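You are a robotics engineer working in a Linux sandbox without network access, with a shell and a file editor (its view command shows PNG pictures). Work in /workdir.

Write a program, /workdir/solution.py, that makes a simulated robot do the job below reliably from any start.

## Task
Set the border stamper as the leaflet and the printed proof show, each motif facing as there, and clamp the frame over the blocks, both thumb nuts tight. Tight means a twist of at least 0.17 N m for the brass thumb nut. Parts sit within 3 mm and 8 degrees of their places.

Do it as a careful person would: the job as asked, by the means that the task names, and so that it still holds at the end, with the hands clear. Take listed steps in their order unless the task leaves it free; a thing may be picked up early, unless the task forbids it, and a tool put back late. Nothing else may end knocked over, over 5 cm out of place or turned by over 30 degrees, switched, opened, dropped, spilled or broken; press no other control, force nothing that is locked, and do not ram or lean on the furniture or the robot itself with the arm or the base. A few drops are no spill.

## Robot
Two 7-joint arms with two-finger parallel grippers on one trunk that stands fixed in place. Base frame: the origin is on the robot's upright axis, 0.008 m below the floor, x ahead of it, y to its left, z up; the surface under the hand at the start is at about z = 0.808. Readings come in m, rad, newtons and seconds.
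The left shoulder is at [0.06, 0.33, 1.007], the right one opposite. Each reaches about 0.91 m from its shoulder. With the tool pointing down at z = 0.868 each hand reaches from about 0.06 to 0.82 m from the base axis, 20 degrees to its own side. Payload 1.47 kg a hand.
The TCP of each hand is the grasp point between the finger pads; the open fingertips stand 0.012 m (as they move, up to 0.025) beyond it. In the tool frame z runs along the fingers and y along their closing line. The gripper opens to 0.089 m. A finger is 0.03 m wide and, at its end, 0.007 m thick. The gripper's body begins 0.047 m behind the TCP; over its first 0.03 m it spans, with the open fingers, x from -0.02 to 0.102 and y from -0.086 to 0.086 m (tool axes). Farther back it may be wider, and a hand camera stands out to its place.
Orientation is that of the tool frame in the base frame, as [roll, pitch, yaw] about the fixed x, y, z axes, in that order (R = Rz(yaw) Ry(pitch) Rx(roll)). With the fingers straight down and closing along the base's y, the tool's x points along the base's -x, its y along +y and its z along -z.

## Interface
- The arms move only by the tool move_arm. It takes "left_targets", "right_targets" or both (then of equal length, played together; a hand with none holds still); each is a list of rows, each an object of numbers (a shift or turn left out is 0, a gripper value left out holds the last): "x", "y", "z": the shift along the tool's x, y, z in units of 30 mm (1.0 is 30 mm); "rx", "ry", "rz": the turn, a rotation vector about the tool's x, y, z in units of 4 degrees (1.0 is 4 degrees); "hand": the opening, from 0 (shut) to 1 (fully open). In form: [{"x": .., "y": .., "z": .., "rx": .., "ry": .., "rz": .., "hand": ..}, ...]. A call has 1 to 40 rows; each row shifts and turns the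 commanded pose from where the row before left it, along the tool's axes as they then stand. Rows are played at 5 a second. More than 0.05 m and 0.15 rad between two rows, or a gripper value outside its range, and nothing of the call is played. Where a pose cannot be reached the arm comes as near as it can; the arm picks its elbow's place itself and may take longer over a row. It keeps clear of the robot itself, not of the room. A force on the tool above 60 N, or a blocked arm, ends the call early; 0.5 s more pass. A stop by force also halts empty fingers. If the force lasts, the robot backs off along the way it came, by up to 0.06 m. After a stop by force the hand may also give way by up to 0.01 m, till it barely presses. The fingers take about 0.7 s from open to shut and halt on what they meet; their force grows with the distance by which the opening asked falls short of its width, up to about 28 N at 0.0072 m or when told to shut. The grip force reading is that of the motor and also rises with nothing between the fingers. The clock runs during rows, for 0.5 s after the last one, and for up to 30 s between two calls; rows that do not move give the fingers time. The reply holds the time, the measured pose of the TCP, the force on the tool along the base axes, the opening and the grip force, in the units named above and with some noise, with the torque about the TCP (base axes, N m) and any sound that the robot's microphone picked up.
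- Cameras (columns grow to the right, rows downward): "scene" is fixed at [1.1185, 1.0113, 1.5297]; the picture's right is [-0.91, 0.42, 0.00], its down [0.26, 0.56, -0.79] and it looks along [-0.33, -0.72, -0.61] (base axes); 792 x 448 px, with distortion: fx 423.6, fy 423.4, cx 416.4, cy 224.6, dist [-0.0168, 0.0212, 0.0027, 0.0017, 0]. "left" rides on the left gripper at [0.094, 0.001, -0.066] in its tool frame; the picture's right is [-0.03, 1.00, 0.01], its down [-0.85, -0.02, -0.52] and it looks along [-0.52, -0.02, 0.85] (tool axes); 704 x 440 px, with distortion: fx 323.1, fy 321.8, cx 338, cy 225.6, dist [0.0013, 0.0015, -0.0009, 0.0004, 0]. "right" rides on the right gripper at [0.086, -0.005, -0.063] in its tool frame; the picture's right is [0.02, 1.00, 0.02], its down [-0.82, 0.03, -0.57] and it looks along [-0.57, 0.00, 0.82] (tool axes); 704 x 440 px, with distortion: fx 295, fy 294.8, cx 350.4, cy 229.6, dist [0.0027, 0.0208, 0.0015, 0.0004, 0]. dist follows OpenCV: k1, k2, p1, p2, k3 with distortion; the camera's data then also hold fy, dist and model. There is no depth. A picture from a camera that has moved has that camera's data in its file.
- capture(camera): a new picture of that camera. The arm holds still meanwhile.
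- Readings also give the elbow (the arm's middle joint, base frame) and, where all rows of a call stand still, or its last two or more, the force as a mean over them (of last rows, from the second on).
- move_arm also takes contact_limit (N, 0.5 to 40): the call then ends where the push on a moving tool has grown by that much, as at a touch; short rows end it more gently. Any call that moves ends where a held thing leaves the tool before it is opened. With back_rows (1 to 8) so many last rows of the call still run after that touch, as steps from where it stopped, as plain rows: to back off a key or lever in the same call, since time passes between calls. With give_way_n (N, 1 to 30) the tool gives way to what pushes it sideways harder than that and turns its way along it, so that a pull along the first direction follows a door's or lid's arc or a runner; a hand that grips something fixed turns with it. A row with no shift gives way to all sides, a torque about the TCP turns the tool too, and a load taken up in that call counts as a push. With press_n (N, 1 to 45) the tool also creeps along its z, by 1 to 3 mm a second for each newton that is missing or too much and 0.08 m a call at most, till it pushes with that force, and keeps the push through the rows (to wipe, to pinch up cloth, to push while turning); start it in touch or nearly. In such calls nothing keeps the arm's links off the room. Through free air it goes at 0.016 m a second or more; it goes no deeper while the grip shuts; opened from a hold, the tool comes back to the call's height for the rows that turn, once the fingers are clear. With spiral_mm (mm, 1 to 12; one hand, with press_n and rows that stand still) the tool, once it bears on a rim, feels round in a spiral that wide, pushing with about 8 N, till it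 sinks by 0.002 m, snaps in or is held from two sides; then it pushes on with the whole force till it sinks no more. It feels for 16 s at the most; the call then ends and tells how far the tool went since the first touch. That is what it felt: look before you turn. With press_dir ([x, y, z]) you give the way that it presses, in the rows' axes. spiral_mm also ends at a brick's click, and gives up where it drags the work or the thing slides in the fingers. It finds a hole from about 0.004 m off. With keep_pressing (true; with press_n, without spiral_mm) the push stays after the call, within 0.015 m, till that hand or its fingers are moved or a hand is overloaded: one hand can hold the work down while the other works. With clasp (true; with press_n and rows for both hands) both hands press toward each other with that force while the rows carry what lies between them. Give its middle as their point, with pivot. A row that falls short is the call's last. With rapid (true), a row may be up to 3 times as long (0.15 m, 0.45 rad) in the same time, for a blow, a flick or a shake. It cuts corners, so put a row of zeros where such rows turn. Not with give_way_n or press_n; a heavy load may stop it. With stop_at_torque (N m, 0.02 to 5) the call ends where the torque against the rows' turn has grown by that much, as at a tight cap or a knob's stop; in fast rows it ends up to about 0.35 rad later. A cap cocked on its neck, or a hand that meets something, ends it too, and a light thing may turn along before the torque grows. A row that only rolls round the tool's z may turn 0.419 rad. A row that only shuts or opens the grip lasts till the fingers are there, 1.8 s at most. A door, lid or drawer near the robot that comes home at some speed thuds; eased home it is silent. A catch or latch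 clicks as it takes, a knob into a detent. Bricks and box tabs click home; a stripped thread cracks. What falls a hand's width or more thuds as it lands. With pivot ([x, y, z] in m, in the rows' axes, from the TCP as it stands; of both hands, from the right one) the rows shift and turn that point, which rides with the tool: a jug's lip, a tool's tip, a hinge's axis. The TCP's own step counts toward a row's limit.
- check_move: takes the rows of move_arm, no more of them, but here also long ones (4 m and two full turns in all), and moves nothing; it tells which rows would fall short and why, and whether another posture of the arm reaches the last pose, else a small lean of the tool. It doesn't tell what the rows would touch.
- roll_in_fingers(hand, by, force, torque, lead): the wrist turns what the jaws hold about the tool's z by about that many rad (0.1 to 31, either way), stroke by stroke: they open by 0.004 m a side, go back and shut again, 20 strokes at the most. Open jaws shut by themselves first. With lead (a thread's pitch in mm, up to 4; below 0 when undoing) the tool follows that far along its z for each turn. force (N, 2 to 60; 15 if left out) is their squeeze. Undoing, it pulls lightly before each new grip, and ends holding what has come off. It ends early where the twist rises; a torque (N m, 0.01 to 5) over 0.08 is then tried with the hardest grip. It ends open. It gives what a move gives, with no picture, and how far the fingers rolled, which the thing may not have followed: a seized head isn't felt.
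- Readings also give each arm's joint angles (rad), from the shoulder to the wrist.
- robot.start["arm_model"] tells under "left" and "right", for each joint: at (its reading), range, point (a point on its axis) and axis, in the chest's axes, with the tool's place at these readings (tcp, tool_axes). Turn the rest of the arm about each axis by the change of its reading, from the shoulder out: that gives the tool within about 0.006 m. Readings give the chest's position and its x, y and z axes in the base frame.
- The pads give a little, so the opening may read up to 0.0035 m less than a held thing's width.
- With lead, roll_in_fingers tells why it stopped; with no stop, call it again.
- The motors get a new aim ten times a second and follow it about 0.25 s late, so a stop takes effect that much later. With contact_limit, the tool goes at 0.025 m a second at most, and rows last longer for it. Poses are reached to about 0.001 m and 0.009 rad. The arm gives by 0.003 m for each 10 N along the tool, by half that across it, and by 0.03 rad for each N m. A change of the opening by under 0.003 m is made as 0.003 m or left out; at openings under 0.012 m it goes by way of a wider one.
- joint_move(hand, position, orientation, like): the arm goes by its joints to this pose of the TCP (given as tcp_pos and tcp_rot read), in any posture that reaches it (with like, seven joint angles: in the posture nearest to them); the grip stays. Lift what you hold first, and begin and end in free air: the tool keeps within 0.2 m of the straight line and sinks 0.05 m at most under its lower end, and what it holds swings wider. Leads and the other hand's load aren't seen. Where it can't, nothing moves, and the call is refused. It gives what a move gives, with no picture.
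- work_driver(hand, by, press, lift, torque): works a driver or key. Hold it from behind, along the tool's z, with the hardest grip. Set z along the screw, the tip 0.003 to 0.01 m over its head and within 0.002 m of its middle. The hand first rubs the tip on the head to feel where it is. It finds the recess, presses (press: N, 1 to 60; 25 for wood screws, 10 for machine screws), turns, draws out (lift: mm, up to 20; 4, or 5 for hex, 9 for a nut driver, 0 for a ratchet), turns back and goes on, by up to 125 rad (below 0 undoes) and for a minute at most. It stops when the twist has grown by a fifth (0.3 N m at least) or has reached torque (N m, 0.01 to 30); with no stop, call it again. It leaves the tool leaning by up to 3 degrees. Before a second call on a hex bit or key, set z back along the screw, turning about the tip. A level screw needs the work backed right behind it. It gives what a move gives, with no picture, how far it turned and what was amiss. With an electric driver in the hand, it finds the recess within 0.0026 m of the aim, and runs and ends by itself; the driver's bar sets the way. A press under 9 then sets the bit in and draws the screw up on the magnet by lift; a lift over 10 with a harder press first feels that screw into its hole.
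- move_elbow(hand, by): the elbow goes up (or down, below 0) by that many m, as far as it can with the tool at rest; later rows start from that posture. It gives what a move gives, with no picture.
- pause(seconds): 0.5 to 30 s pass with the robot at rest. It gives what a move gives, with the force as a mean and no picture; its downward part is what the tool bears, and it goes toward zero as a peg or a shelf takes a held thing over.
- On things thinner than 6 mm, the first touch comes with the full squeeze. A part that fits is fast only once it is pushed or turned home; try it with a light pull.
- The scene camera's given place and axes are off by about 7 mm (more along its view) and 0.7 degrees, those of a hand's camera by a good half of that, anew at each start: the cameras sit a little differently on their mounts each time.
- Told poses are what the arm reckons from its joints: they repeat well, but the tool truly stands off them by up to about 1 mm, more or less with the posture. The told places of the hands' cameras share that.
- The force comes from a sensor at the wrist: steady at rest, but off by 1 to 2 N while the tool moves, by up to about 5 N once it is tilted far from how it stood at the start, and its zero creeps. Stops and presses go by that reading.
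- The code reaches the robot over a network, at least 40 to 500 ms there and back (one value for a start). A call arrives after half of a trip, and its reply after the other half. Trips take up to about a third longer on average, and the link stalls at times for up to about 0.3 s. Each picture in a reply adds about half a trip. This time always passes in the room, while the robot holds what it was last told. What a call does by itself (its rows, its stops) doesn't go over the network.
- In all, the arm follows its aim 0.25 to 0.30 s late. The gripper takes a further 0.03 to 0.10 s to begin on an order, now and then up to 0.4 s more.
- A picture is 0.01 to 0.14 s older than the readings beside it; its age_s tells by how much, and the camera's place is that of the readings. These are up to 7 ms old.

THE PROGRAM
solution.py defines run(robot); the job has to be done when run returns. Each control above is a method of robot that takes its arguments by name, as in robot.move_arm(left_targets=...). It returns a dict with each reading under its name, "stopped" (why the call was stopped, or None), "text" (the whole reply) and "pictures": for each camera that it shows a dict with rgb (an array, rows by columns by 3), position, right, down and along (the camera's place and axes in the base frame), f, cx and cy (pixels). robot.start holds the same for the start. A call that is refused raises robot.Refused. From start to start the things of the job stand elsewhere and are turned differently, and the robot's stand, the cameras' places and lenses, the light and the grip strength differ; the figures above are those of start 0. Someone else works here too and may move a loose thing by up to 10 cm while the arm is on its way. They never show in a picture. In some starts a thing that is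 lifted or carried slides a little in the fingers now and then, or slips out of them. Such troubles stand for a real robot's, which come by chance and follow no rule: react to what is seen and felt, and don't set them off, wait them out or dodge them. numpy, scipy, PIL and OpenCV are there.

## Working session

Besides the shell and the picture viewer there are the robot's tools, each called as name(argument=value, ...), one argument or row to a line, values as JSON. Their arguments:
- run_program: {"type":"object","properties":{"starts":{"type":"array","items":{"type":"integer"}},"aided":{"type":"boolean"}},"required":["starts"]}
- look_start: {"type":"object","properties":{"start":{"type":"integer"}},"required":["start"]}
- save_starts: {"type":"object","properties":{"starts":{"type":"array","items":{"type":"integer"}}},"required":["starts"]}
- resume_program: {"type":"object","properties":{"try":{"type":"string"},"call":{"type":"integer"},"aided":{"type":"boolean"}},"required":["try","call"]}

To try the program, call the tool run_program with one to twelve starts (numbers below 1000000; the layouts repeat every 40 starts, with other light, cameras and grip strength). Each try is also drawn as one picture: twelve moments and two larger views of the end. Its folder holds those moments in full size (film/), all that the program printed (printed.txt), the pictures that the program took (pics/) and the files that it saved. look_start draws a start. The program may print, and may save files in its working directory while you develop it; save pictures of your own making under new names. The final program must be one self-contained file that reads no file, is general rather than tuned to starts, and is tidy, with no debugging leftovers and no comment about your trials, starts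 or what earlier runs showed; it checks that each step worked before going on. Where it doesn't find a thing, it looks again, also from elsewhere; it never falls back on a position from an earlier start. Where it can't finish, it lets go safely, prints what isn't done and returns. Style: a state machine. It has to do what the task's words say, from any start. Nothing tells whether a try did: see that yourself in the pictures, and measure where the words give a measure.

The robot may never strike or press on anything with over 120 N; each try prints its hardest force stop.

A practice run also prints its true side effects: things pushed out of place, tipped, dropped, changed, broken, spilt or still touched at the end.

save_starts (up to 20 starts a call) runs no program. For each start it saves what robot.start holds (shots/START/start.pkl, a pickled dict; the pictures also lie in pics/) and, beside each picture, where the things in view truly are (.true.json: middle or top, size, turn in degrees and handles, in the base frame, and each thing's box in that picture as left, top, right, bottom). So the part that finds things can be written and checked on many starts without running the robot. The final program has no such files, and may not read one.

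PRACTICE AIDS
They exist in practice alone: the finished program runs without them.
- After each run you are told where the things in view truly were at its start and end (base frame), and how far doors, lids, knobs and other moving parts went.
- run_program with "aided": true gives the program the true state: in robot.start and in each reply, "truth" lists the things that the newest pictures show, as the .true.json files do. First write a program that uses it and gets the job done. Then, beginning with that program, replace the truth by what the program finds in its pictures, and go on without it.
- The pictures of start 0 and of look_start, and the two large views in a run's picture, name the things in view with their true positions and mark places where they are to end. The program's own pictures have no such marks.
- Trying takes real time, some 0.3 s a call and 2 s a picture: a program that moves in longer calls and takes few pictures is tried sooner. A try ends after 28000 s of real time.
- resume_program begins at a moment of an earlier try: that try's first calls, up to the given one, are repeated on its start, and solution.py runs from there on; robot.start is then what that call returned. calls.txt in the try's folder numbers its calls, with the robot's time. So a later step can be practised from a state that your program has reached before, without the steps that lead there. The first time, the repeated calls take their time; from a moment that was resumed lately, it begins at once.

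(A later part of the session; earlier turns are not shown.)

```bash
cd /workdir && ls -la . src dev && cat src/10_base.py src/20_shapes.py
```

```text
.:
total 56
drwxr-xr-x  9 agent agent  4096 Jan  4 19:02 .
drwxr-xr-x 22 root  root   4096 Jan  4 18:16 ..
drwxr-xr-x  2 agent agent  4096 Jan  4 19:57 dev
drwxr-xr-x  2 agent agent  4096 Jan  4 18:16 pics
drwxr-xr-x 23 agent agent  4096 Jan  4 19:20 runs
drwxr-xr-x 30 agent agent  4096 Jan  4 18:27 shots
-rw-r--r--  1 agent agent 19961 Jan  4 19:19 solution.py
drwxr-xr-x  2 agent agent  4096 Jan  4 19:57 src
drwxr-xr-x  3 agent agent  4096 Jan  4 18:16 start0
drwxr-xr-x  2 agent agent  4096 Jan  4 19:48 view

dev:
total 30964
drwxr-xr-x 2 agent agent     4096 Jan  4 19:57 .
drwxr-xr-x 9 agent agent     4096 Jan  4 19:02 ..
-rw-r--r-- 1 agent agent 31614093 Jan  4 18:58 P25.pkl
-rw-r--r-- 1 agent agent     3168 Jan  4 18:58 ba.py
-rw-r--r-- 1 agent agent      136 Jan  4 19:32 both.sh
-rw-r--r-- 1 agent agent      184 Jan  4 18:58 cal25.npy
-rw-r--r-- 1 agent agent      930 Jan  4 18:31 common.py
-rw-r--r-- 1 agent agent     2487 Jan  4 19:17 dims.py
-rw-r--r-- 1 agent agent     1858 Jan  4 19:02 exp1.py
-rw-r--r-- 1 agent agent     2730 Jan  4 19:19 exp2.py
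-rw-r--r-- 1 agent agent     1966 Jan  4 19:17 fit25.pkl
-rw-r--r-- 1 agent agent     3447 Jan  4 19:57 lib.py
-rw-r--r-- 1 agent agent     1884 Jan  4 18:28 lib0.py
-rw-r--r-- 1 agent agent      727 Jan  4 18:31 map.py
-rw-r--r-- 1 agent agent      600 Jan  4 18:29 mont.py
-rw-r--r-- 1 agent agent     1004 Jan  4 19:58 o0
-rw-r--r-- 1 agent agent      749 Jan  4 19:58 o1
-rw-r--r-- 1 agent agent      679 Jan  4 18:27 stats.py
-rw-r--r-- 1 agent agent     1298 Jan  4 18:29 stats2.py
-rw-r--r-- 1 agent agent     1099 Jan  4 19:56 t.py
-rw-r--r-- 1 agent agent      908 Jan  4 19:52 t_long.py
-rw-r--r-- 1 agent agent     1722 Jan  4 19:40 t_parts.py
-rw-r--r-- 1 agent agent      980 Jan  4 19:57 t_plan.py

src:
total 76
drwxr-xr-x 2 agent agent  4096 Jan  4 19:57 .
drwxr-xr-x 9 agent agent  4096 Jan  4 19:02 ..
-rw-r--r-- 1 agent agent  4476 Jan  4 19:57 10_base.py
-rw-r--r-- 1 agent agent  6453 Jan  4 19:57 20_shapes.py
-rw-r--r-- 1 agent agent  9413 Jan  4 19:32 30_view.py
-rw-r--r-- 1 agent agent 11959 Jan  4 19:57 40_find.py
-rw-r--r-- 1 agent agent  9779 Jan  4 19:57 50_hand.py
-rw-r--r-- 1 agent agent  4087 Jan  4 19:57 60_bench.py
-rw-r--r-- 1 agent agent 10084 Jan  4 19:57 70_plan.py
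"""Sets the border stamper after its printed proof and clamps it with frame and thumb nuts.

Lengths are in metres and angles in radians; a pose is a 4 x 4 matrix in the base frame.
The file runs from geometry over seeing, moving and planning to the state machine, Job.
"""
import functools
import itertools
from dataclasses import dataclass

import cv2
import numpy as np
from scipy import ndimage
from scipy.spatial import cKDTree
from scipy.spatial.transform import Rotation

MM = 0.001
DEG = np.pi / 180
X, Y, Z = np.eye(3)


# ---------------------------------------------------------------- geometry

def unit(v):
    return v / np.maximum(np.linalg.norm(v, axis=-1, keepdims=True), 1e-12)


def dot(a, b):
    return (a * b).sum(-1)


def wrap(angle):
    return (angle + np.pi) % (2 * np.pi) - np.pi


def shift(x=0.0, y=0.0, z=0.0):
    pose = np.eye(4)
    pose[:3, 3] = x, y, z
    return pose


def turn(vector):
    pose = np.eye(4)
    pose[:3, :3] = cv2.Rodrigues(np.array(vector, float))[0]
    return pose


def flat_pose(position, yaw):
    return shift(*position) @ turn(Z * yaw)


def inv(pose):
    return np.linalg.inv(pose)


def apply(pose, points):
    """Points through one pose, or through each pose of a stack."""
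    moved = np.asarray(points) @ np.swapaxes(pose[..., :3, :3], -1, -2)
    return moved + (pose[:3, 3] if pose.ndim == 2 else pose[..., None, :3, 3])


def place_of(pose):
    return pose[..., :3, 3]


def yaw_of(pose):
    return np.arctan2(pose[..., 1, 0], pose[..., 0, 0])


def tilt_of(pose):
    return np.arccos(np.clip(pose[..., 2, 2], -1, 1))


def turn_of(pose):
    return Rotation.from_matrix(pose[:3, :3]).as_rotvec()


def gap(a, b):
    """Distance and angle between two poses."""
    step = inv(a) @ b
    return np.linalg.norm(place_of(step)), np.linalg.norm(turn_of(step))


def swing(a, b):
    """Rotation vector of the shortest turn from direction a to direction b."""
    axis = np.cross(a, b)
    if np.linalg.norm(axis) < 1e-9:
        return np.zeros(3) if a @ b > 0 else np.pi * unit(np.cross(a, np.roll(a, 1) + X))
    return unit(axis) * np.arctan2(np.linalg.norm(axis), a @ b)


def lifted(pose, by):
    return shift(z=by) @ pose


def at_height(pose, z):
    return shift(z=z - pose[2, 3]) @ pose


def levelled(pose):
    return flat_pose(place_of(pose), yaw_of(pose))


def grid(*axes):
    return np.stack(np.meshgrid(*axes, indexing="ij"), -1).reshape(-1, len(axes))


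@dataclass
class Box:
    """A box between two corners, given in the axes of a pose."""
    pose: np.ndarray
    low: np.ndarray
    high: np.ndarray

    @classmethod
    def slab(cls, length, width, bottom, top, x=0.0, y=0.0):
        return cls(np.eye(4), np.array([x - length / 2, y - width / 2, bottom]),
                   np.array([x + length / 2, y + width / 2, top]))

    def at(self, pose):
        return Box(pose @ self.pose, self.low, self.high)

    def centre(self):
        return apply(self.pose, (self.low + self.high) / 2)

    def corners(self):
        return apply(self.pose, grid(*zip(self.low, self.high)))

    def distance(self, points, axes=3):
        """Signed distance of points; with two axes, that from the box's outline."""
        local = apply(inv(self.pose), points)
        out = np.maximum(self.low - local, local - self.high)[..., :axes]
        return np.linalg.norm(np.maximum(out, 0), axis=-1) + np.minimum(out.max(-1), 0)


def clearance(ours, theirs):
    """The least gap between two lists of boxes, along their separating axes; below 0 where they overlap."""
    (centres, axes, halves), (others, other_axes, other_halves) = (
        map(np.array, zip(*[(box.centre, box.pose[:3, :3].T, (box.high - box.low) / 2) for box in boxes]))
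        for boxes in (ours, theirs))
    a, b = np.broadcast_arrays(axes[:, None], other_axes[None])
    crossed = np.cross(a[:, :, :, None], b[:, :, None]).reshape(*a.shape[:2], 9, 3)
    ways = np.swapaxes(np.concatenate([a, b, unit(crossed)], 2), 2, 3)
    apart = abs((others[None] - centres[:, None])[:, :, None] @ ways)
    spans = halves[:, None, None] @ abs(a @ ways) + other_halves[None, :, None] @ abs(b @ ways)
    return (apart - spans).max(-1).min()


def placed(boxes, pose):
    return [box.at(pose) for box in boxes]


class Setback(Exception):
    """A step did not work out; the job looks at the table anew and goes on from there."""


class Stuck(Exception):
    """The job cannot be finished."""


# ---------------------------------------------------------------- the things of the job

def circle(radius, x=0.0, y=0.0, count=24):
    angles = np.linspace(0, 2 * np.pi, count, endpoint=False)
    return np.c_[np.cos(angles), np.sin(angles)] * radius / np.cos(np.pi / count) + (x, y)


def rectangle(length, width, x=0.0, y=0.0):
    return np.array([(1, 1), (-1, 1), (-1, -1), (1, -1)]) * (length / 2, width / 2) + (x, y)


def raised(outline, z):
    return np.c_[outline, np.full(len(outline), z)]


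def blocked(points, rays, normals, offsets):
    """Which of the segments from the points along the rays pass through a convex solid."""
    rate = rays @ normals.T + 1e-12
    reach = (offsets - 0.2 * MM - points @ normals.T) / rate
    return np.where(rate < 0, reach, 0).max(-1) < np.where(rate > 0, reach, 1).min(-1)


class Shape:
    """The edges by which a thing is seen, and the solids that it is made of."""
    SIGHTS = unit(grid(*[np.arange(-6.0, 7)] * 3))

    def __init__(self, spacing, middle=0.0):
        self.spacing, self.middle = spacing, Z * middle
        self.points, self.ways, self.bulges = np.zeros((3, 0, 3))
        self.solids, self.boxes = [], []

    def line(self, path, bulge=(0, 0, 0)):
        """An edge; with a bulge, a line that shows only as the side of a round body."""
        steps = np.diff(path, axis=0)
        ends = np.cumsum(np.linalg.norm(steps, axis=1))
        count = max(int(round(ends[-1] / self.spacing)), 1)
        along = (np.arange(count) + 0.5) * ends[-1] / count
        leg = np.searchsorted(ends, along)
        ways = unit(steps)[leg]
        self.points = np.r_[self.points, np.asarray(path)[leg + 1] - ways * (ends[leg] - along)[:, None]]
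        self.ways = np.r_[self.ways, ways]
        self.bulges = np.r_[self.bulges, np.tile(bulge, (count, 1))]
        return self

    def rim(self, outline, z):
        ring = raised(np.r_[outline, outline[:1]], z)
        for path in zip(ring, ring[1:]) if len(outline) == 4 else [ring]:
            self.line(path)
        return self

    def solid(self, outline, bottom, top):
        normals = np.cross(unit(raised(np.roll(outline, -1, 0) - outline, 0)), Z)
        self.solids.append((np.r_[normals, [Z, -Z]], np.r_[dot(normals, raised(outline, 0)), top, -bottom]))
        self.boxes.append(Box(np.eye(4), np.r_[outline.min(0), bottom], np.r_[outline.max(0), top]))
        return self

    def walls(self, outline, bottom, top):
        for corner in outline:
            bulge = np.r_[unit(corner - outline.mean(0)), 0] * (len(outline) > 4)
            self.line([np.r_[corner, bottom], np.r_[corner, top]], bulge)
        return self.rim(outline, bottom).rim(outline, top)

    def prism(self, outline, bottom, top):
        return self.walls(outline, bottom, top).solid(outline, bottom, top)

    def _sight_table(self):
        seen = abs(self.SIGHTS @ self.ways.T) < 0.95
        seen &= abs(unit(self.SIGHTS * (1, 1, 0)) @ self.bulges.T) < 0.131
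        for solid in self.solids:
            seen &= ~np.array([blocked(self.points, sight, *solid) for sight in self.SIGHTS])
        return seen

    def shown(self, rays):
        """Which edge samples the thing itself leaves in sight along the rays."""
        index = (np.rint(unit(rays) * 6).astype(int) + 6) @ (169, 13, 1)
        return self._sight_table[index, np.arange(len(self.points))]


BED_LENGTH, BED_WIDTH, BED_TOP = 350 * MM, 56 * MM, 15 * MM
POCKETS, POCKET_FLOOR = np.arange(-4, 5) * 30 * MM, 11 * MM
STUDS, STUD_TOP = (-158 * MM, 158 * MM), 35 * MM
FLANGE, FLANGE_TOP, BODY, BODY_TOP, BLOCK_TOP = 26 * MM, 5 * MM, 20 * MM, 20.5 * MM, 23 * MM
FRAME_LENGTH, FRAME_WIDTH, FRAME_TOP = 346 * MM, 42 * MM, 8 * MM
NUT, COLLAR_TOP, NUT_TOP = 25 * MM, 5 * MM, 14.5 * MM
BOARD_TOP, REST_TOP = 8 * MM, 16 * MM
PROOF_LENGTH, PROOF_WIDTH = 350 * MM, 105 * MM
CUP_TOP = 95 * MM


def motif_outlines():
    t = np.linspace(0, 2 * np.pi, 72, endpoint=False)
    heart = np.c_[16 * np.sin(t) ** 3, 13 * np.cos(t) - 5 * np.cos(2 * t) - 2 * np.cos(3 * t) - np.cos(4 * t) + 2.5]
    off = (t + np.pi / 4) % (np.pi / 2) - np.pi / 4
    petals = 5.3 * np.cos(off) + np.sqrt(3.9 ** 2 - (5.3 * np.sin(off)) ** 2)
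    half_leaf = np.array([(8.8, 0.1), (0.4, 5), (-1.9, 5.7), (-3.9, 4.7), (-4.8, 2.8), (-4.3, 1), (-9, 1)])
    return {"heart": heart * (0.54, 0.57) * MM,
            "flower": np.c_[np.cos(t), np.sin(t)] * petals[:, None] * MM,
            "leaf": np.r_[half_leaf, half_leaf[::-1] * (1, -1)] * MM,
            "diamond": np.array([(5.1, 0), (0, 9.2), (-5.1, 0), (0, -9.2)]) * MM}


def block_shape(motif):
    shape = Shape(2.5 * MM, 11 * MM).prism(rectangle(FLANGE, FLANGE), 0, FLANGE_TOP)
    return shape.prism(rectangle(BODY, BODY), FLANGE_TOP, BODY_TOP).rim(motif, BLOCK_TOP)


def nut_shape():
    shape = Shape(2 * MM, 9 * MM).prism(circle(7 * MM), 0, COLLAR_TOP).prism(circle(NUT / 2), COLLAR_TOP, NUT_TOP)
    return shape.rim(circle(3.5 * MM), NUT_TOP).rim(circle(3.5 * MM), 0)


def bed_shape():
    shape = Shape(6 * MM, BED_TOP).prism(rectangle(BED_LENGTH, BED_WIDTH), 2 * MM, BED_TOP)
    for x in POCKETS:
        shape.rim(rectangle(28 * MM, 28 * MM, x), BED_TOP)
    for x in STUDS:
        shape.prism(circle(3 * MM, x), BED_TOP, STUD_TOP - 2 * MM)
    return shape


def frame_shape():
    shape = Shape(5 * MM, 4 * MM).walls(rectangle(FRAME_LENGTH, FRAME_WIDTH), 0, FRAME_TOP)
    shape.walls(rectangle(265 * MM, 23 * MM), 0, FRAME_TOP)
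    for side, x in zip((-1, 1), STUDS):
        shape.solid(rectangle(FRAME_LENGTH, 9.5 * MM, y=side * 16.25 * MM), 0, FRAME_TOP)
        shape.solid(rectangle(40 * MM, FRAME_WIDTH, side * 153 * MM), 0, FRAME_TOP)
        shape.rim(circle(3.5 * MM, x), FRAME_TOP)
    return shape


MOTIFS = motif_outlines()
SHAPES = {kind: block_shape(motif) for kind, motif in MOTIFS.items()}
SHAPES.update(nut=nut_shape(), bed=bed_shape(), frame=frame_shape())
HUES = {"heart": (-60, 22), "diamond": (22, 75), "leaf": (75, 180), "flower": (180, 280)}
LEAST_FIT, GOOD_FIT = 0.46, 0.6
UPRIGHT = 7 * DEG


@dataclass(eq=False)
class Thing:
    kind: str
    pose: np.ndarray
    fit: float = 1.0

    @property
    def middle(self):
        return apply(self.pose, SHAPES[self.kind].middle)

    @property
    def points(self):
        return apply(self.pose, SHAPES[self.kind].points)

    @property
    def boxes(self):
        return [box.at(self.pose) for box in SHAPES[self.kind].boxes]
```

```bash
cd /workdir && cat src/30_view.py src/40_find.py
```

```text
# ---------------------------------------------------------------- pictures, and fitting shapes to them

def blur(image, sigma):
    return cv2.GaussianBlur(image, (0, 0), sigma)


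class View:
    """A picture, freed of distortion, with the pose of its camera and the fingers that stand in it."""

    def __init__(self, picture, camera, fingers=()):
        self.camera, self.fingers = camera, list(fingers)
        self.focal, self.centre = np.array([picture["f"], picture["fy"]]), np.array([picture["cx"], picture["cy"]])
        lens = np.r_[np.c_[np.diag(self.focal), self.centre], [Z]]
        size = picture["rgb"].shape[1::-1]
        source = cv2.initUndistortRectifyMap(lens, np.array(picture["dist"]), None, lens, size, cv2.CV_32FC2)[0]
        self.image = cv2.remap(np.float32(picture["rgb"]) / 255, source, None, cv2.INTER_CUBIC,
                               borderMode=cv2.BORDER_REPLICATE).clip(0, 1)
        self.framed = np.float32(((source > 3) & (source < np.subtract(size, 4))).all(-1))
        self.free = self.framed.copy()
        for box in self.fingers:
            outline = cv2.convexHull(np.int32(self.project(box.corners())))
            cv2.fillConvexPoly(self.free, outline, 0)
            cv2.polylines(self.free, [outline], True, 0, 7)
        self.field = edge_field(self.image)
        self._blurred = {0: self.field}

    def project(self, points):
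        local = apply(inv(self.camera), points)
        return local[..., :2] / np.maximum(local[..., 2:], 0.005) * self.focal + self.centre

    def ground(self, pixels, z):
        """The points at height z that the pixels show."""
        rays = raised((np.atleast_2d(pixels) - self.centre) / self.focal, 1) @ self.camera[:3, :3].T
        return place_of(self.camera) + rays * (z - self.camera[2, 3]) / np.minimum(rays[:, 2:], -1e-3)

    @staticmethod
    def sample(layer, pixels):
        spots = np.float32(pixels).clip(-9, 9999).reshape(len(np.atleast_2d(pixels)), -1, 2)
        return cv2.remap(layer, spots, None, cv2.INTER_LINEAR).reshape(pixels.shape[:-1] + layer.shape[2:])

    def shows(self, points, hiders=()):
        """Which points are in the picture and behind neither the fingers nor the other boxes."""
        seen = self.sample(self.framed, self.project(points)) > 0.9
        for box in self.fingers + list(hiders):
            local, eye = apply(inv(box.pose), points), apply(inv(box.pose), place_of(self.camera))
            seen &= ~blocked(local, eye - local, np.r_[np.eye(3), -np.eye(3)], np.r_[box.high, -box.low])
        return seen

    def edges(self, shape, poses):
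        """Pixels and normals of a shape's edge samples, and which of them the shape leaves in sight."""
        local = inv(self.camera) @ poses
        points, ways = apply(local, shape.points), shape.ways @ np.swapaxes(local[..., :3, :3], -1, -2)
        flat = points[..., :2] / np.maximum(points[..., 2:], 0.005)
        normals = unit(ways[..., :2] - flat * ways[..., 2:])[..., ::-1] * (1, -1)
        return flat * self.focal + self.centre, normals, shape.shown(-points @ local[..., :3, :3])

    def agreement(self, pixels, normals, sigma=0):
        """From 1 where the picture has an edge with that normal to -1 where it has one across it."""
        if sigma not in self._blurred:
            self._blurred[sigma] = blur(self.field, sigma)
        return dot(self.sample(self._blurred[sigma], pixels), doubled(normals))


def doubled(normals):
    """Directions by twice their angle, so that opposite ones are the same."""
    x, y = normals[..., 0], normals[..., 1]
    return np.stack([x * x - y * y, 2 * x * y], -1)


def channels(image):
    """Brightness and two colour differences, which are weighted up."""
    return image @ np.float32([[0.33, 0.33, 0.33], [1, -1, 0], [0.5, 0.5, -1]]).T


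def edge_field(image):
    """The doubled normal of the edge at each pixel, as long as the edge stands out from those around."""
    down, across = np.gradient(blur(channels(np.sqrt(image + 0.03)), 0.7), axis=(0, 1))
    strength = (across ** 2 + down ** 2).sum(-1)
    around = 0.5 * strength + blur(strength, 2.0) + 0.006 ** 2
    return doubled(np.stack([across, down], -1)).sum(2) / around[..., None]


def score(shape, poses, views, sigma=0, hiders=()):
    """How well the pictures bear out the shape's edges, at one pose or at each of a stack of nearby ones."""
    total, count = 0.0, 1e-6
    points = apply(poses.reshape(-1, 4, 4)[0], shape.points)
    for view in views:
        pixels, normals, seen = view.edges(shape, poses)
        seen = seen & view.shows(points, hiders)
        total = total + (view.agreement(pixels, normals, sigma) * seen).sum(-1)
        count = count + seen.sum(-1)
    return total / np.sqrt(count)


def likeness(shape, pose, views, hiders=()):
    """Correlation of the shape's edges with all edges within its outline; 0 if too little of it shows."""
    sums, share = np.full(3, 1e-9), 0.0
    for view in views:
        pixels, normals, seen = view.edges(shape, pose)
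        shown = view.shows(apply(pose, shape.points), hiders)
        if (seen & shown).sum() < 0.1 * seen.sum():
            continue
        inside, outline = np.zeros(view.free.shape, np.uint8), cv2.convexHull(np.int32(pixels[seen & shown] + 0.5))
        cv2.polylines(cv2.fillConvexPoly(inside, outline, 1), [outline], True, 1, 3)
        rows, columns = np.nonzero(inside)
        spots = np.c_[columns, rows]
        nearest = np.flatnonzero(seen)[cKDTree(pixels[seen]).query(spots)[1]]
        drawn = doubled(normals[nearest]) * np.exp(-dot(spots - pixels[nearest], normals[nearest]) ** 2 / 4)[:, None]
        drawn, found = drawn[shown[nearest]], view.field[rows, columns][shown[nearest]]
        sums += (drawn * found).sum(), (drawn ** 2).sum(), (found ** 2).sum()
        share += (seen & shown).sum() / seen.sum()
    return sums[0] / np.sqrt(sums[1] * max(sums[2], 0.5 * sums[1])) * min(share / 0.2, 1)


def nudged(poses, steps, middle):
    """Poses shifted along their own axes and turned about a point of theirs, by six numbers each."""
    steps = np.atleast_2d(steps)
    moves = np.tile(np.eye(4), (len(steps), 1, 1))
    moves[:, :3, :3] = Rotation.from_rotvec(steps[:, 3:]).as_matrix()
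    moves[:, :3, 3] = steps[:, :3] + middle - moves[:, :3, :3] @ middle
    return poses @ moves


def search(shape, seeds, views, spread, hiders=(), sigmas=(3, 2, 2, 1.4, 1, 1, 0, 0)):
    """The best pose near the seeds, by keeping the best of ever finer random steps."""
    chance = np.random.default_rng(0)
    poses = np.array(seeds).reshape(-1, 4, 4)
    for level, sigma in enumerate(sigmas):
        parents = poses[np.arange(max(300, 2 * len(poses))) % len(poses)]
        steps = chance.normal(size=(len(parents), 6)) * spread * 0.68 ** level
        poses = np.r_[poses, nudged(parents, steps, shape.middle)]
        poses = poses[np.argsort(-score(shape, poses, views, sigma, hiders))[:40 // (level + 1)]]
    return poses[0]


def edge_offsets(view, pixels, normals, reach):
    """How far along its normal the nearest clear edge lies from each pixel, and how clear it is."""
    steps = np.arange(-reach - 1, reach + 1.1, 0.5)
    spots = pixels[:, None] + steps[:, None] * normals[:, None]
    along = normals[:, None, ::-1] * (1, -1)
    profile = channels(sum(view.sample(view.image, spots + side * along) for side in (-1, 0, 1)) / 3)
    slope = np.linalg.norm(ndimage.gaussian_filter1d(profile, 1.0, axis=1, order=1, mode="nearest"), axis=-1)
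    before, here, after = slope[:, :-2], slope[:, 1:-1], slope[:, 2:]
    merit = np.sqrt(here) * (here >= np.maximum(before, after)) * np.exp(-(steps[1:-1] / reach) ** 2)
    best = np.arange(len(pixels)), merit.argmax(1)
    fine = (after - before)[best] / np.maximum((2 * here - before - after)[best], 1e-9) / 4
    offsets = steps[1:-1][best[1]] + fine.clip(-0.5, 0.5)
    clear = view.agreement(pixels + offsets[:, None] * normals, normals).clip(0, 1)
    return offsets, clear ** 2 * (merit[best] > 0)


def refine(shape, pose, views, spread, hiders=(), expected=None, reaches=(3, 2.5, 2, 1.5, 1.5, 1.5)):
    """Draws the shape's edges onto those in the pictures; spread tells how far it may be off the expected pose."""
    expected = pose if expected is None else expected
    trust = 1 / np.maximum(spread, 1e-6) ** 2
    for reach in reaches:
        off = shift(*-shape.middle) @ inv(expected) @ pose @ shift(*shape.middle)
        matrix, pull = np.diag(trust), -trust * np.r_[place_of(off), turn_of(off)]
        probes = apply(nudged(pose, np.eye(6) * 1e-5, shape.middle), shape.points)
        for view in views:
            pixels, normals, seen = view.edges(shape, pose)
            seen &= view.shows(probes[0], hiders)
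            if seen.any():
                offsets, weights = edge_offsets(view, pixels[seen], normals[seen], reach)
                slopes = dot(view.project(probes[:, seen]) - pixels[seen], normals[seen]) / 1e-5
                weighted = slopes * weights / (1 + (2 * offsets / reach) ** 2)
                matrix, pull = matrix + weighted @ slopes.T, pull + weighted @ offsets
        pose = nudged(pose, np.linalg.solve(matrix, pull), shape.middle)[0]
    return pose


def leeway(across=0.0, up=0.0, tilt=0.0, spin=0.0):
    """How far a pose may be off, in millimetres and degrees."""
    return np.array([across * MM, across * MM, up * MM, tilt * DEG, tilt * DEG, spin * DEG])


# ---------------------------------------------------------------- finding the things

class Plan:
    """A level rectangle round a pose, cut into cells, on which the pictures are laid out as seen from above."""

    def __init__(self, pose, length, width, cell):
        self.pose, self.cell = pose, cell
        self.xs, self.ys = (np.arange(-size / 2, size / 2, cell) for size in (length, width))
        self.points = apply(pose, np.stack(np.meshgrid(self.xs, self.ys, [0.0]), -1)[:, :, 0])

    def of(self, view):
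        pixels = view.project(self.points)
        return view.sample(view.image, pixels), cv2.erode(view.sample(view.free, pixels), np.ones((5, 5)))

    def mean(self, views, measure=lambda image: image):
        """A measure of the laid-out pictures, averaged over those that show each cell."""
        total, count = 0.0, 1e-6
        for view in views:
            image, seen = self.of(view)
            total, count = total + np.atleast_3d(measure(image)) * seen[..., None], count + seen[..., None]
        return np.float32(total / count).squeeze()

    def cells(self, points):
        return (apply(inv(self.pose), points)[..., :2] - (self.xs[0], self.ys[0])) / self.cell


def hue_of(image):
    """Hue in degrees, from -60 on, saturation and brightness."""
    hue, saturation, value = np.moveaxis(cv2.cvtColor(np.float32(image).reshape(-1, 1, 3), cv2.COLOR_RGB2HSV)
                                         .reshape(image.shape), -1, 0)
    return (hue + 60) % 360 - 60, saturation, value


def correlate(field, stencil):
    return sum(cv2.filter2D(field[..., k], -1, stencil[..., k], borderType=cv2.BORDER_CONSTANT) for k in (0, 1))


def ring(radius, width):
    """The edge field of a blurred circle, measured in cells."""
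    reach = int(radius + 2.3 * width)
    offsets = np.stack(np.meshgrid(*[np.arange(-reach, reach + 1.0)] * 2), -1)
    weights = np.exp(-((np.linalg.norm(offsets, axis=-1) - radius) / width) ** 2)
    return doubled(unit(offsets)) * weights[..., None] / weights.sum()


def roundness(image):
    """How much each cell of a millimetre plan is ringed by edges, as the middle of a part is."""
    return correlate(edge_field(image), ring(13, 4))


def oddness(image):
    """How far each cell's colour differs from what lies round it in every direction, on a millimetre plan."""
    tint = blur(channels(image)[..., 1:] / np.sqrt(image.max(-1, keepdims=True) + 0.05), 2.5)
    least = np.full(image.shape[:2], 0.2 ** 2, np.float32)
    for way in circle(1, count=16):
        changes = [tint - np.roll(tint, np.int32(way * reach), (0, 1)) for reach in (22, 31, 40)]
        least = np.minimum(least, np.max([change[..., 0] ** 2 + change[..., 1] ** 2 for change in changes], 0))
    return blur(np.sqrt(least), 5)


def peaks(values, apart, least):
    """Rows and columns of the local maxima, the highest first."""
    found = np.argwhere((values == ndimage.maximum_filter(values, apart)) & (values > least))
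    return [tuple(cell) for cell in found[np.argsort(-values[tuple(found.T)])]]


def kinds_by_colour(colours):
    """The kinds of part that have these colours; the wood round them is itself reddish or yellowish."""
    hue, saturation, _ = hue_of(colours.reshape(-1, 3))
    for kind in ("leaf", "flower"):
        if np.mean((saturation > 0.15) & (hue > HUES[kind][0]) & (hue < HUES[kind][1])) > 0.25:
            return [kind]
    hue = np.median(hue[saturation >= np.median(saturation)])
    return ["heart"] * int(hue < 28) + ["diamond", "nut"] * int(hue > 20)


def quarter_turns(pose):
    return [pose @ turn(Z * k * np.pi / 2) for k in range(4)]


def best(things):
    return max(things, key=lambda thing: thing.fit)


def fitted(kind, pose, views, spread, hiders=(), expected=None):
    pose = refine(SHAPES[kind], pose, views, spread, hiders, expected)
    return Thing(kind, pose, likeness(SHAPES[kind], pose, views, hiders))


def locate(kind, seeds, views, spread, hiders=()):
    """The thing of that kind that fits best near the seeds."""
    pose = search(SHAPES[kind], seeds, views, spread, hiders)
    return best(fitted(kind, turned, views, spread, hiders) for turned in quarter_turns(pose)[:4 if kind in MOTIFS else 1])


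def standing_part(spot, kinds, views, level, hiders):
    """The part that fits best standing at a spot, on a surface at that level or a board's height off it."""
    seeds = [flat_pose((*spot[:2], level + z), yaw) for z, yaw in grid((-BOARD_TOP, 0, BOARD_TOP), np.arange(24) * 15 * DEG)]
    part = best(locate(kind, seeds, views, leeway(4, 2, 2, 6), hiders) for kind in kinds)
    return fitted(part.kind, part.pose, views, leeway(3, 3, 10, 10), hiders)


def lying_part(spot, kinds, views, level, hiders):
    """The part that fits best leaning or lying at a spot."""
    found = [Thing(kinds[0], shift(*spot), 0)]
    for kind, tilts in itertools.product(kinds, ((15, 30), (42, 56), (80, 100), (135, 180))):
        seeds = [shift(*spot) @ turn(Z * way) @ turn(Y * tilt) @ turn(Z * spin) @ shift(*-SHAPES[kind].middle)
                 for tilt, way, spin in grid(tilts, np.arange(0, 360, 20), (0, 120, 240)) * DEG]
        part = locate(kind, seeds, views, leeway(3, 3, 10, 10), hiders)
        if -14 * MM < part.points[:, 2].min() - level < 35 * MM:
            found.append(part)
    return best(found)


def views_of(spot, views):
    """Up to three views that show all of a part at the spot; none unless they see it from different sides."""
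    chosen = []
    for view in sorted(views, key=lambda view: np.linalg.norm(view.project(spot) - view.centre)):
        apart = all(unit(place_of(view.camera) - spot) @ unit(place_of(other.camera) - spot) < 0.97 for other in chosen)
        if apart and view.shows(spot + raised(circle(14 * MM, count=6), 0)).all():
            chosen.append(view)
    return chosen[:3] if len(chosen) > 1 else []


def find_parts(views, centre, size, level, hiders):
    """The blocks and nuts in a square of the table round a pose; level tells the height of the surface at a spot."""
    plan = Plan(centre @ shift(z=18 * MM), size + 0.08, size + 0.08, MM)
    odd = plan.mean(views, oddness)
    parts = []
    for cell in peaks(blur(plan.mean(views, roundness).clip(0, None), 2) + odd, 21, 0.1):
        spot = plan.points[cell]
        showing = odd[cell] > 0.045 and abs(apply(inv(centre), spot)).max() < size / 2 and views_of(spot, views)
        if not showing or any(np.linalg.norm(spot - part.middle) < 22 * MM for part in parts):
            continue
        patch = spot + raised(grid(*[np.arange(-9, 10) * MM] * 2), 0)
        kinds = kinds_by_colour(np.array([view.sample(view.image, view.project(patch)) for view in showing]))
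        part = standing_part(spot, kinds, showing, level(spot), hiders)
        if (part.fit < GOOD_FIT or tilt_of(part.pose) > UPRIGHT) and odd[cell] > 0.06:
            part = best([part, lying_part(spot, kinds, showing, level(spot), hiders)])
        if part.fit > LEAST_FIT and all(np.linalg.norm(part.middle - other.middle) > 18 * MM for other in parts):
            parts.append(grounded(part, showing, level, hiders))
    return parts


def grounded(part, views, level, hiders):
    """A part that stands upright, fitted again as standing on the surface under it."""
    floor = level(part.middle)
    if tilt_of(part.pose) > UPRIGHT or part.pose[2, 3] > floor + 12 * MM:
        return part
    sight = np.mean([unit(place_of(view.camera) - part.middle) for view in views], 0)
    pose = shift(*sight * (floor - part.pose[2, 3]) / sight[2]) @ levelled(part.pose)
    return Thing(part.kind, refine(SHAPES[part.kind], pose, views, leeway(3, 0, 0, 5), hiders), part.fit)


def find_cup(views, centre):
    """The foot of the glass cup near a pose on the table, told by its rim; None if there is none."""
    plan = Plan(centre @ shift(z=CUP_TOP), 0.36, 0.44, 1.5 * MM)
    rims = correlate(plan.mean(views, edge_field), ring(34.5 * MM / plan.cell, 1.6))
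    return next((plan.points[cell] - CUP_TOP * Z for cell in peaks(rims, 41, 0.3)), None)


def find_long(kind, views, centre, length, width, spread):
    """The bed or the frame, lying any way round with its top in a rectangle round a pose."""
    shape, plan = SHAPES[kind], Plan(centre, length, width, 2 * MM)
    top = BED_TOP if kind == "bed" else FRAME_TOP
    on_top = abs(shape.points[:, 2] - top) < 0.1 * MM
    field = blur(plan.mean(views[:1], edge_field), 1.0)
    yaws, responses = np.arange(0, np.pi, 2 * DEG), []
    for yaw in yaws:
        stencil = np.zeros((185, 185, 2), np.float32)
        columns, rows, _ = np.rint(apply(turn(Z * yaw), shape.points[on_top]) / plan.cell + 92).astype(int).T
        np.add.at(stencil, (rows, columns), -doubled(apply(turn(Z * yaw), shape.ways[on_top])))
        responses.append(correlate(field, stencil))
    turns = yaws[np.argmax(responses, 0)] + yaw_of(centre)
    return best([locate(kind, flat_pose(plan.points[cell] - top * Z, turns[cell]), views, spread)
                 for cell in peaks(np.max(responses, 0), 9, 0)[:4]] or [Thing(kind, centre, 0)])


def find_board(views, guess, least, most):
    """A light board near a pose on the table, between two sizes: its box, and how clear its outline is."""
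    plan = Plan(guess @ shift(z=BOARD_TOP), most[0] + 0.25, most[1] + 0.25, MM)
    light = plan.mean(views, lambda image: np.log(image[..., 2] + 0.1))
    along = np.linspace(-0.47, 0.47, 16)
    rim = np.concatenate([(0.5 + 1j * along) * 1j ** side for side in range(4)])
    outward = np.repeat(1j ** np.arange(4), len(along))
    chance, trials = np.random.default_rng(0), np.r_[0, 0, 0, np.add(least, most) / 2][None]
    for level in range(10):
        steps = chance.normal(size=(2000, 5)) * (0.04, 0.04, 0.12, 0.02, 0.02) * 0.62 ** level
        trials = np.resize(trials, steps.shape) + steps
        trials[:, 3:] = trials[:, 3:].clip(least, most)
        x, y, yaw, length, width = trials.T[..., None]
        reach = max(10 * MM * 0.75 ** level, 2 * MM)
        inner, outer = (x + 1j * y + np.exp(1j * yaw) * (rim.real * length + 1j * rim.imag * width + outward * off)
                        for off in (-reach, reach))
        inner, outer = (View.sample(light, np.dstack([spot.real - plan.xs[0], spot.imag - plan.ys[0]]) / MM)
                        for spot in (inner, outer))
        contrast = (np.tanh((inner - outer) / 0.4) * (inner * outer != 0)).mean(1)
        trials = trials[np.argsort(-contrast)[:30 // (level + 1)]]
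    x, y, yaw, length, width = trials[0]
    return Box.slab(length, width, 0, BOARD_TOP).at(guess @ flat_pose((x, y, 0), yaw)), contrast.max()


def read_proof(views, proof):
    """The printed row, from its left end: each motif's kind, and by how many quarter turns it is turned."""
    plan = Plan(proof.pose @ shift(z=BOARD_TOP), PROOF_LENGTH, PROOF_WIDTH + 20 * MM, 0.5 * MM)
    image = plan.mean(views)
    image = (image / np.percentile(image, 80, axis=(0, 1))).clip(0, 1)
    ink, found = np.float32(np.ptp(image, axis=-1)), []
    for (kind, outline), quarters, size in itertools.product(MOTIFS.items(), range(4), (1.2, 1.3, 1.4)):
        corners = apply(turn(Z * quarters * np.pi / 2), raised(outline, 0))[:, :2] * size / plan.cell + 30
        stencil = cv2.fillPoly(np.zeros((61, 61), np.float32), [np.int32(corners * 16)], 1, shift=4)
        match = cv2.matchTemplate(ink, blur(stencil, 1.5), cv2.TM_CCOEFF_NORMED)
        for row, column in peaks(match, 31, 0.82):
            hue, saturation, _ = hue_of(image[row:row + 61, column:column + 61][stencil > 0].mean(0))
            if saturation > 0.1 and HUES[kind][0] < hue < HUES[kind][1]:
                found.append((match[row, column], plan.xs[column + 30], kind, quarters))
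    row = []
    for _, x, kind, quarters in sorted(found, reverse=True):
        if all(abs(x - other[0]) > 18 * MM for other in row):
            row.append((x, kind, quarters))
    return [(kind, quarters) for _, kind, quarters in sorted(row)]
```

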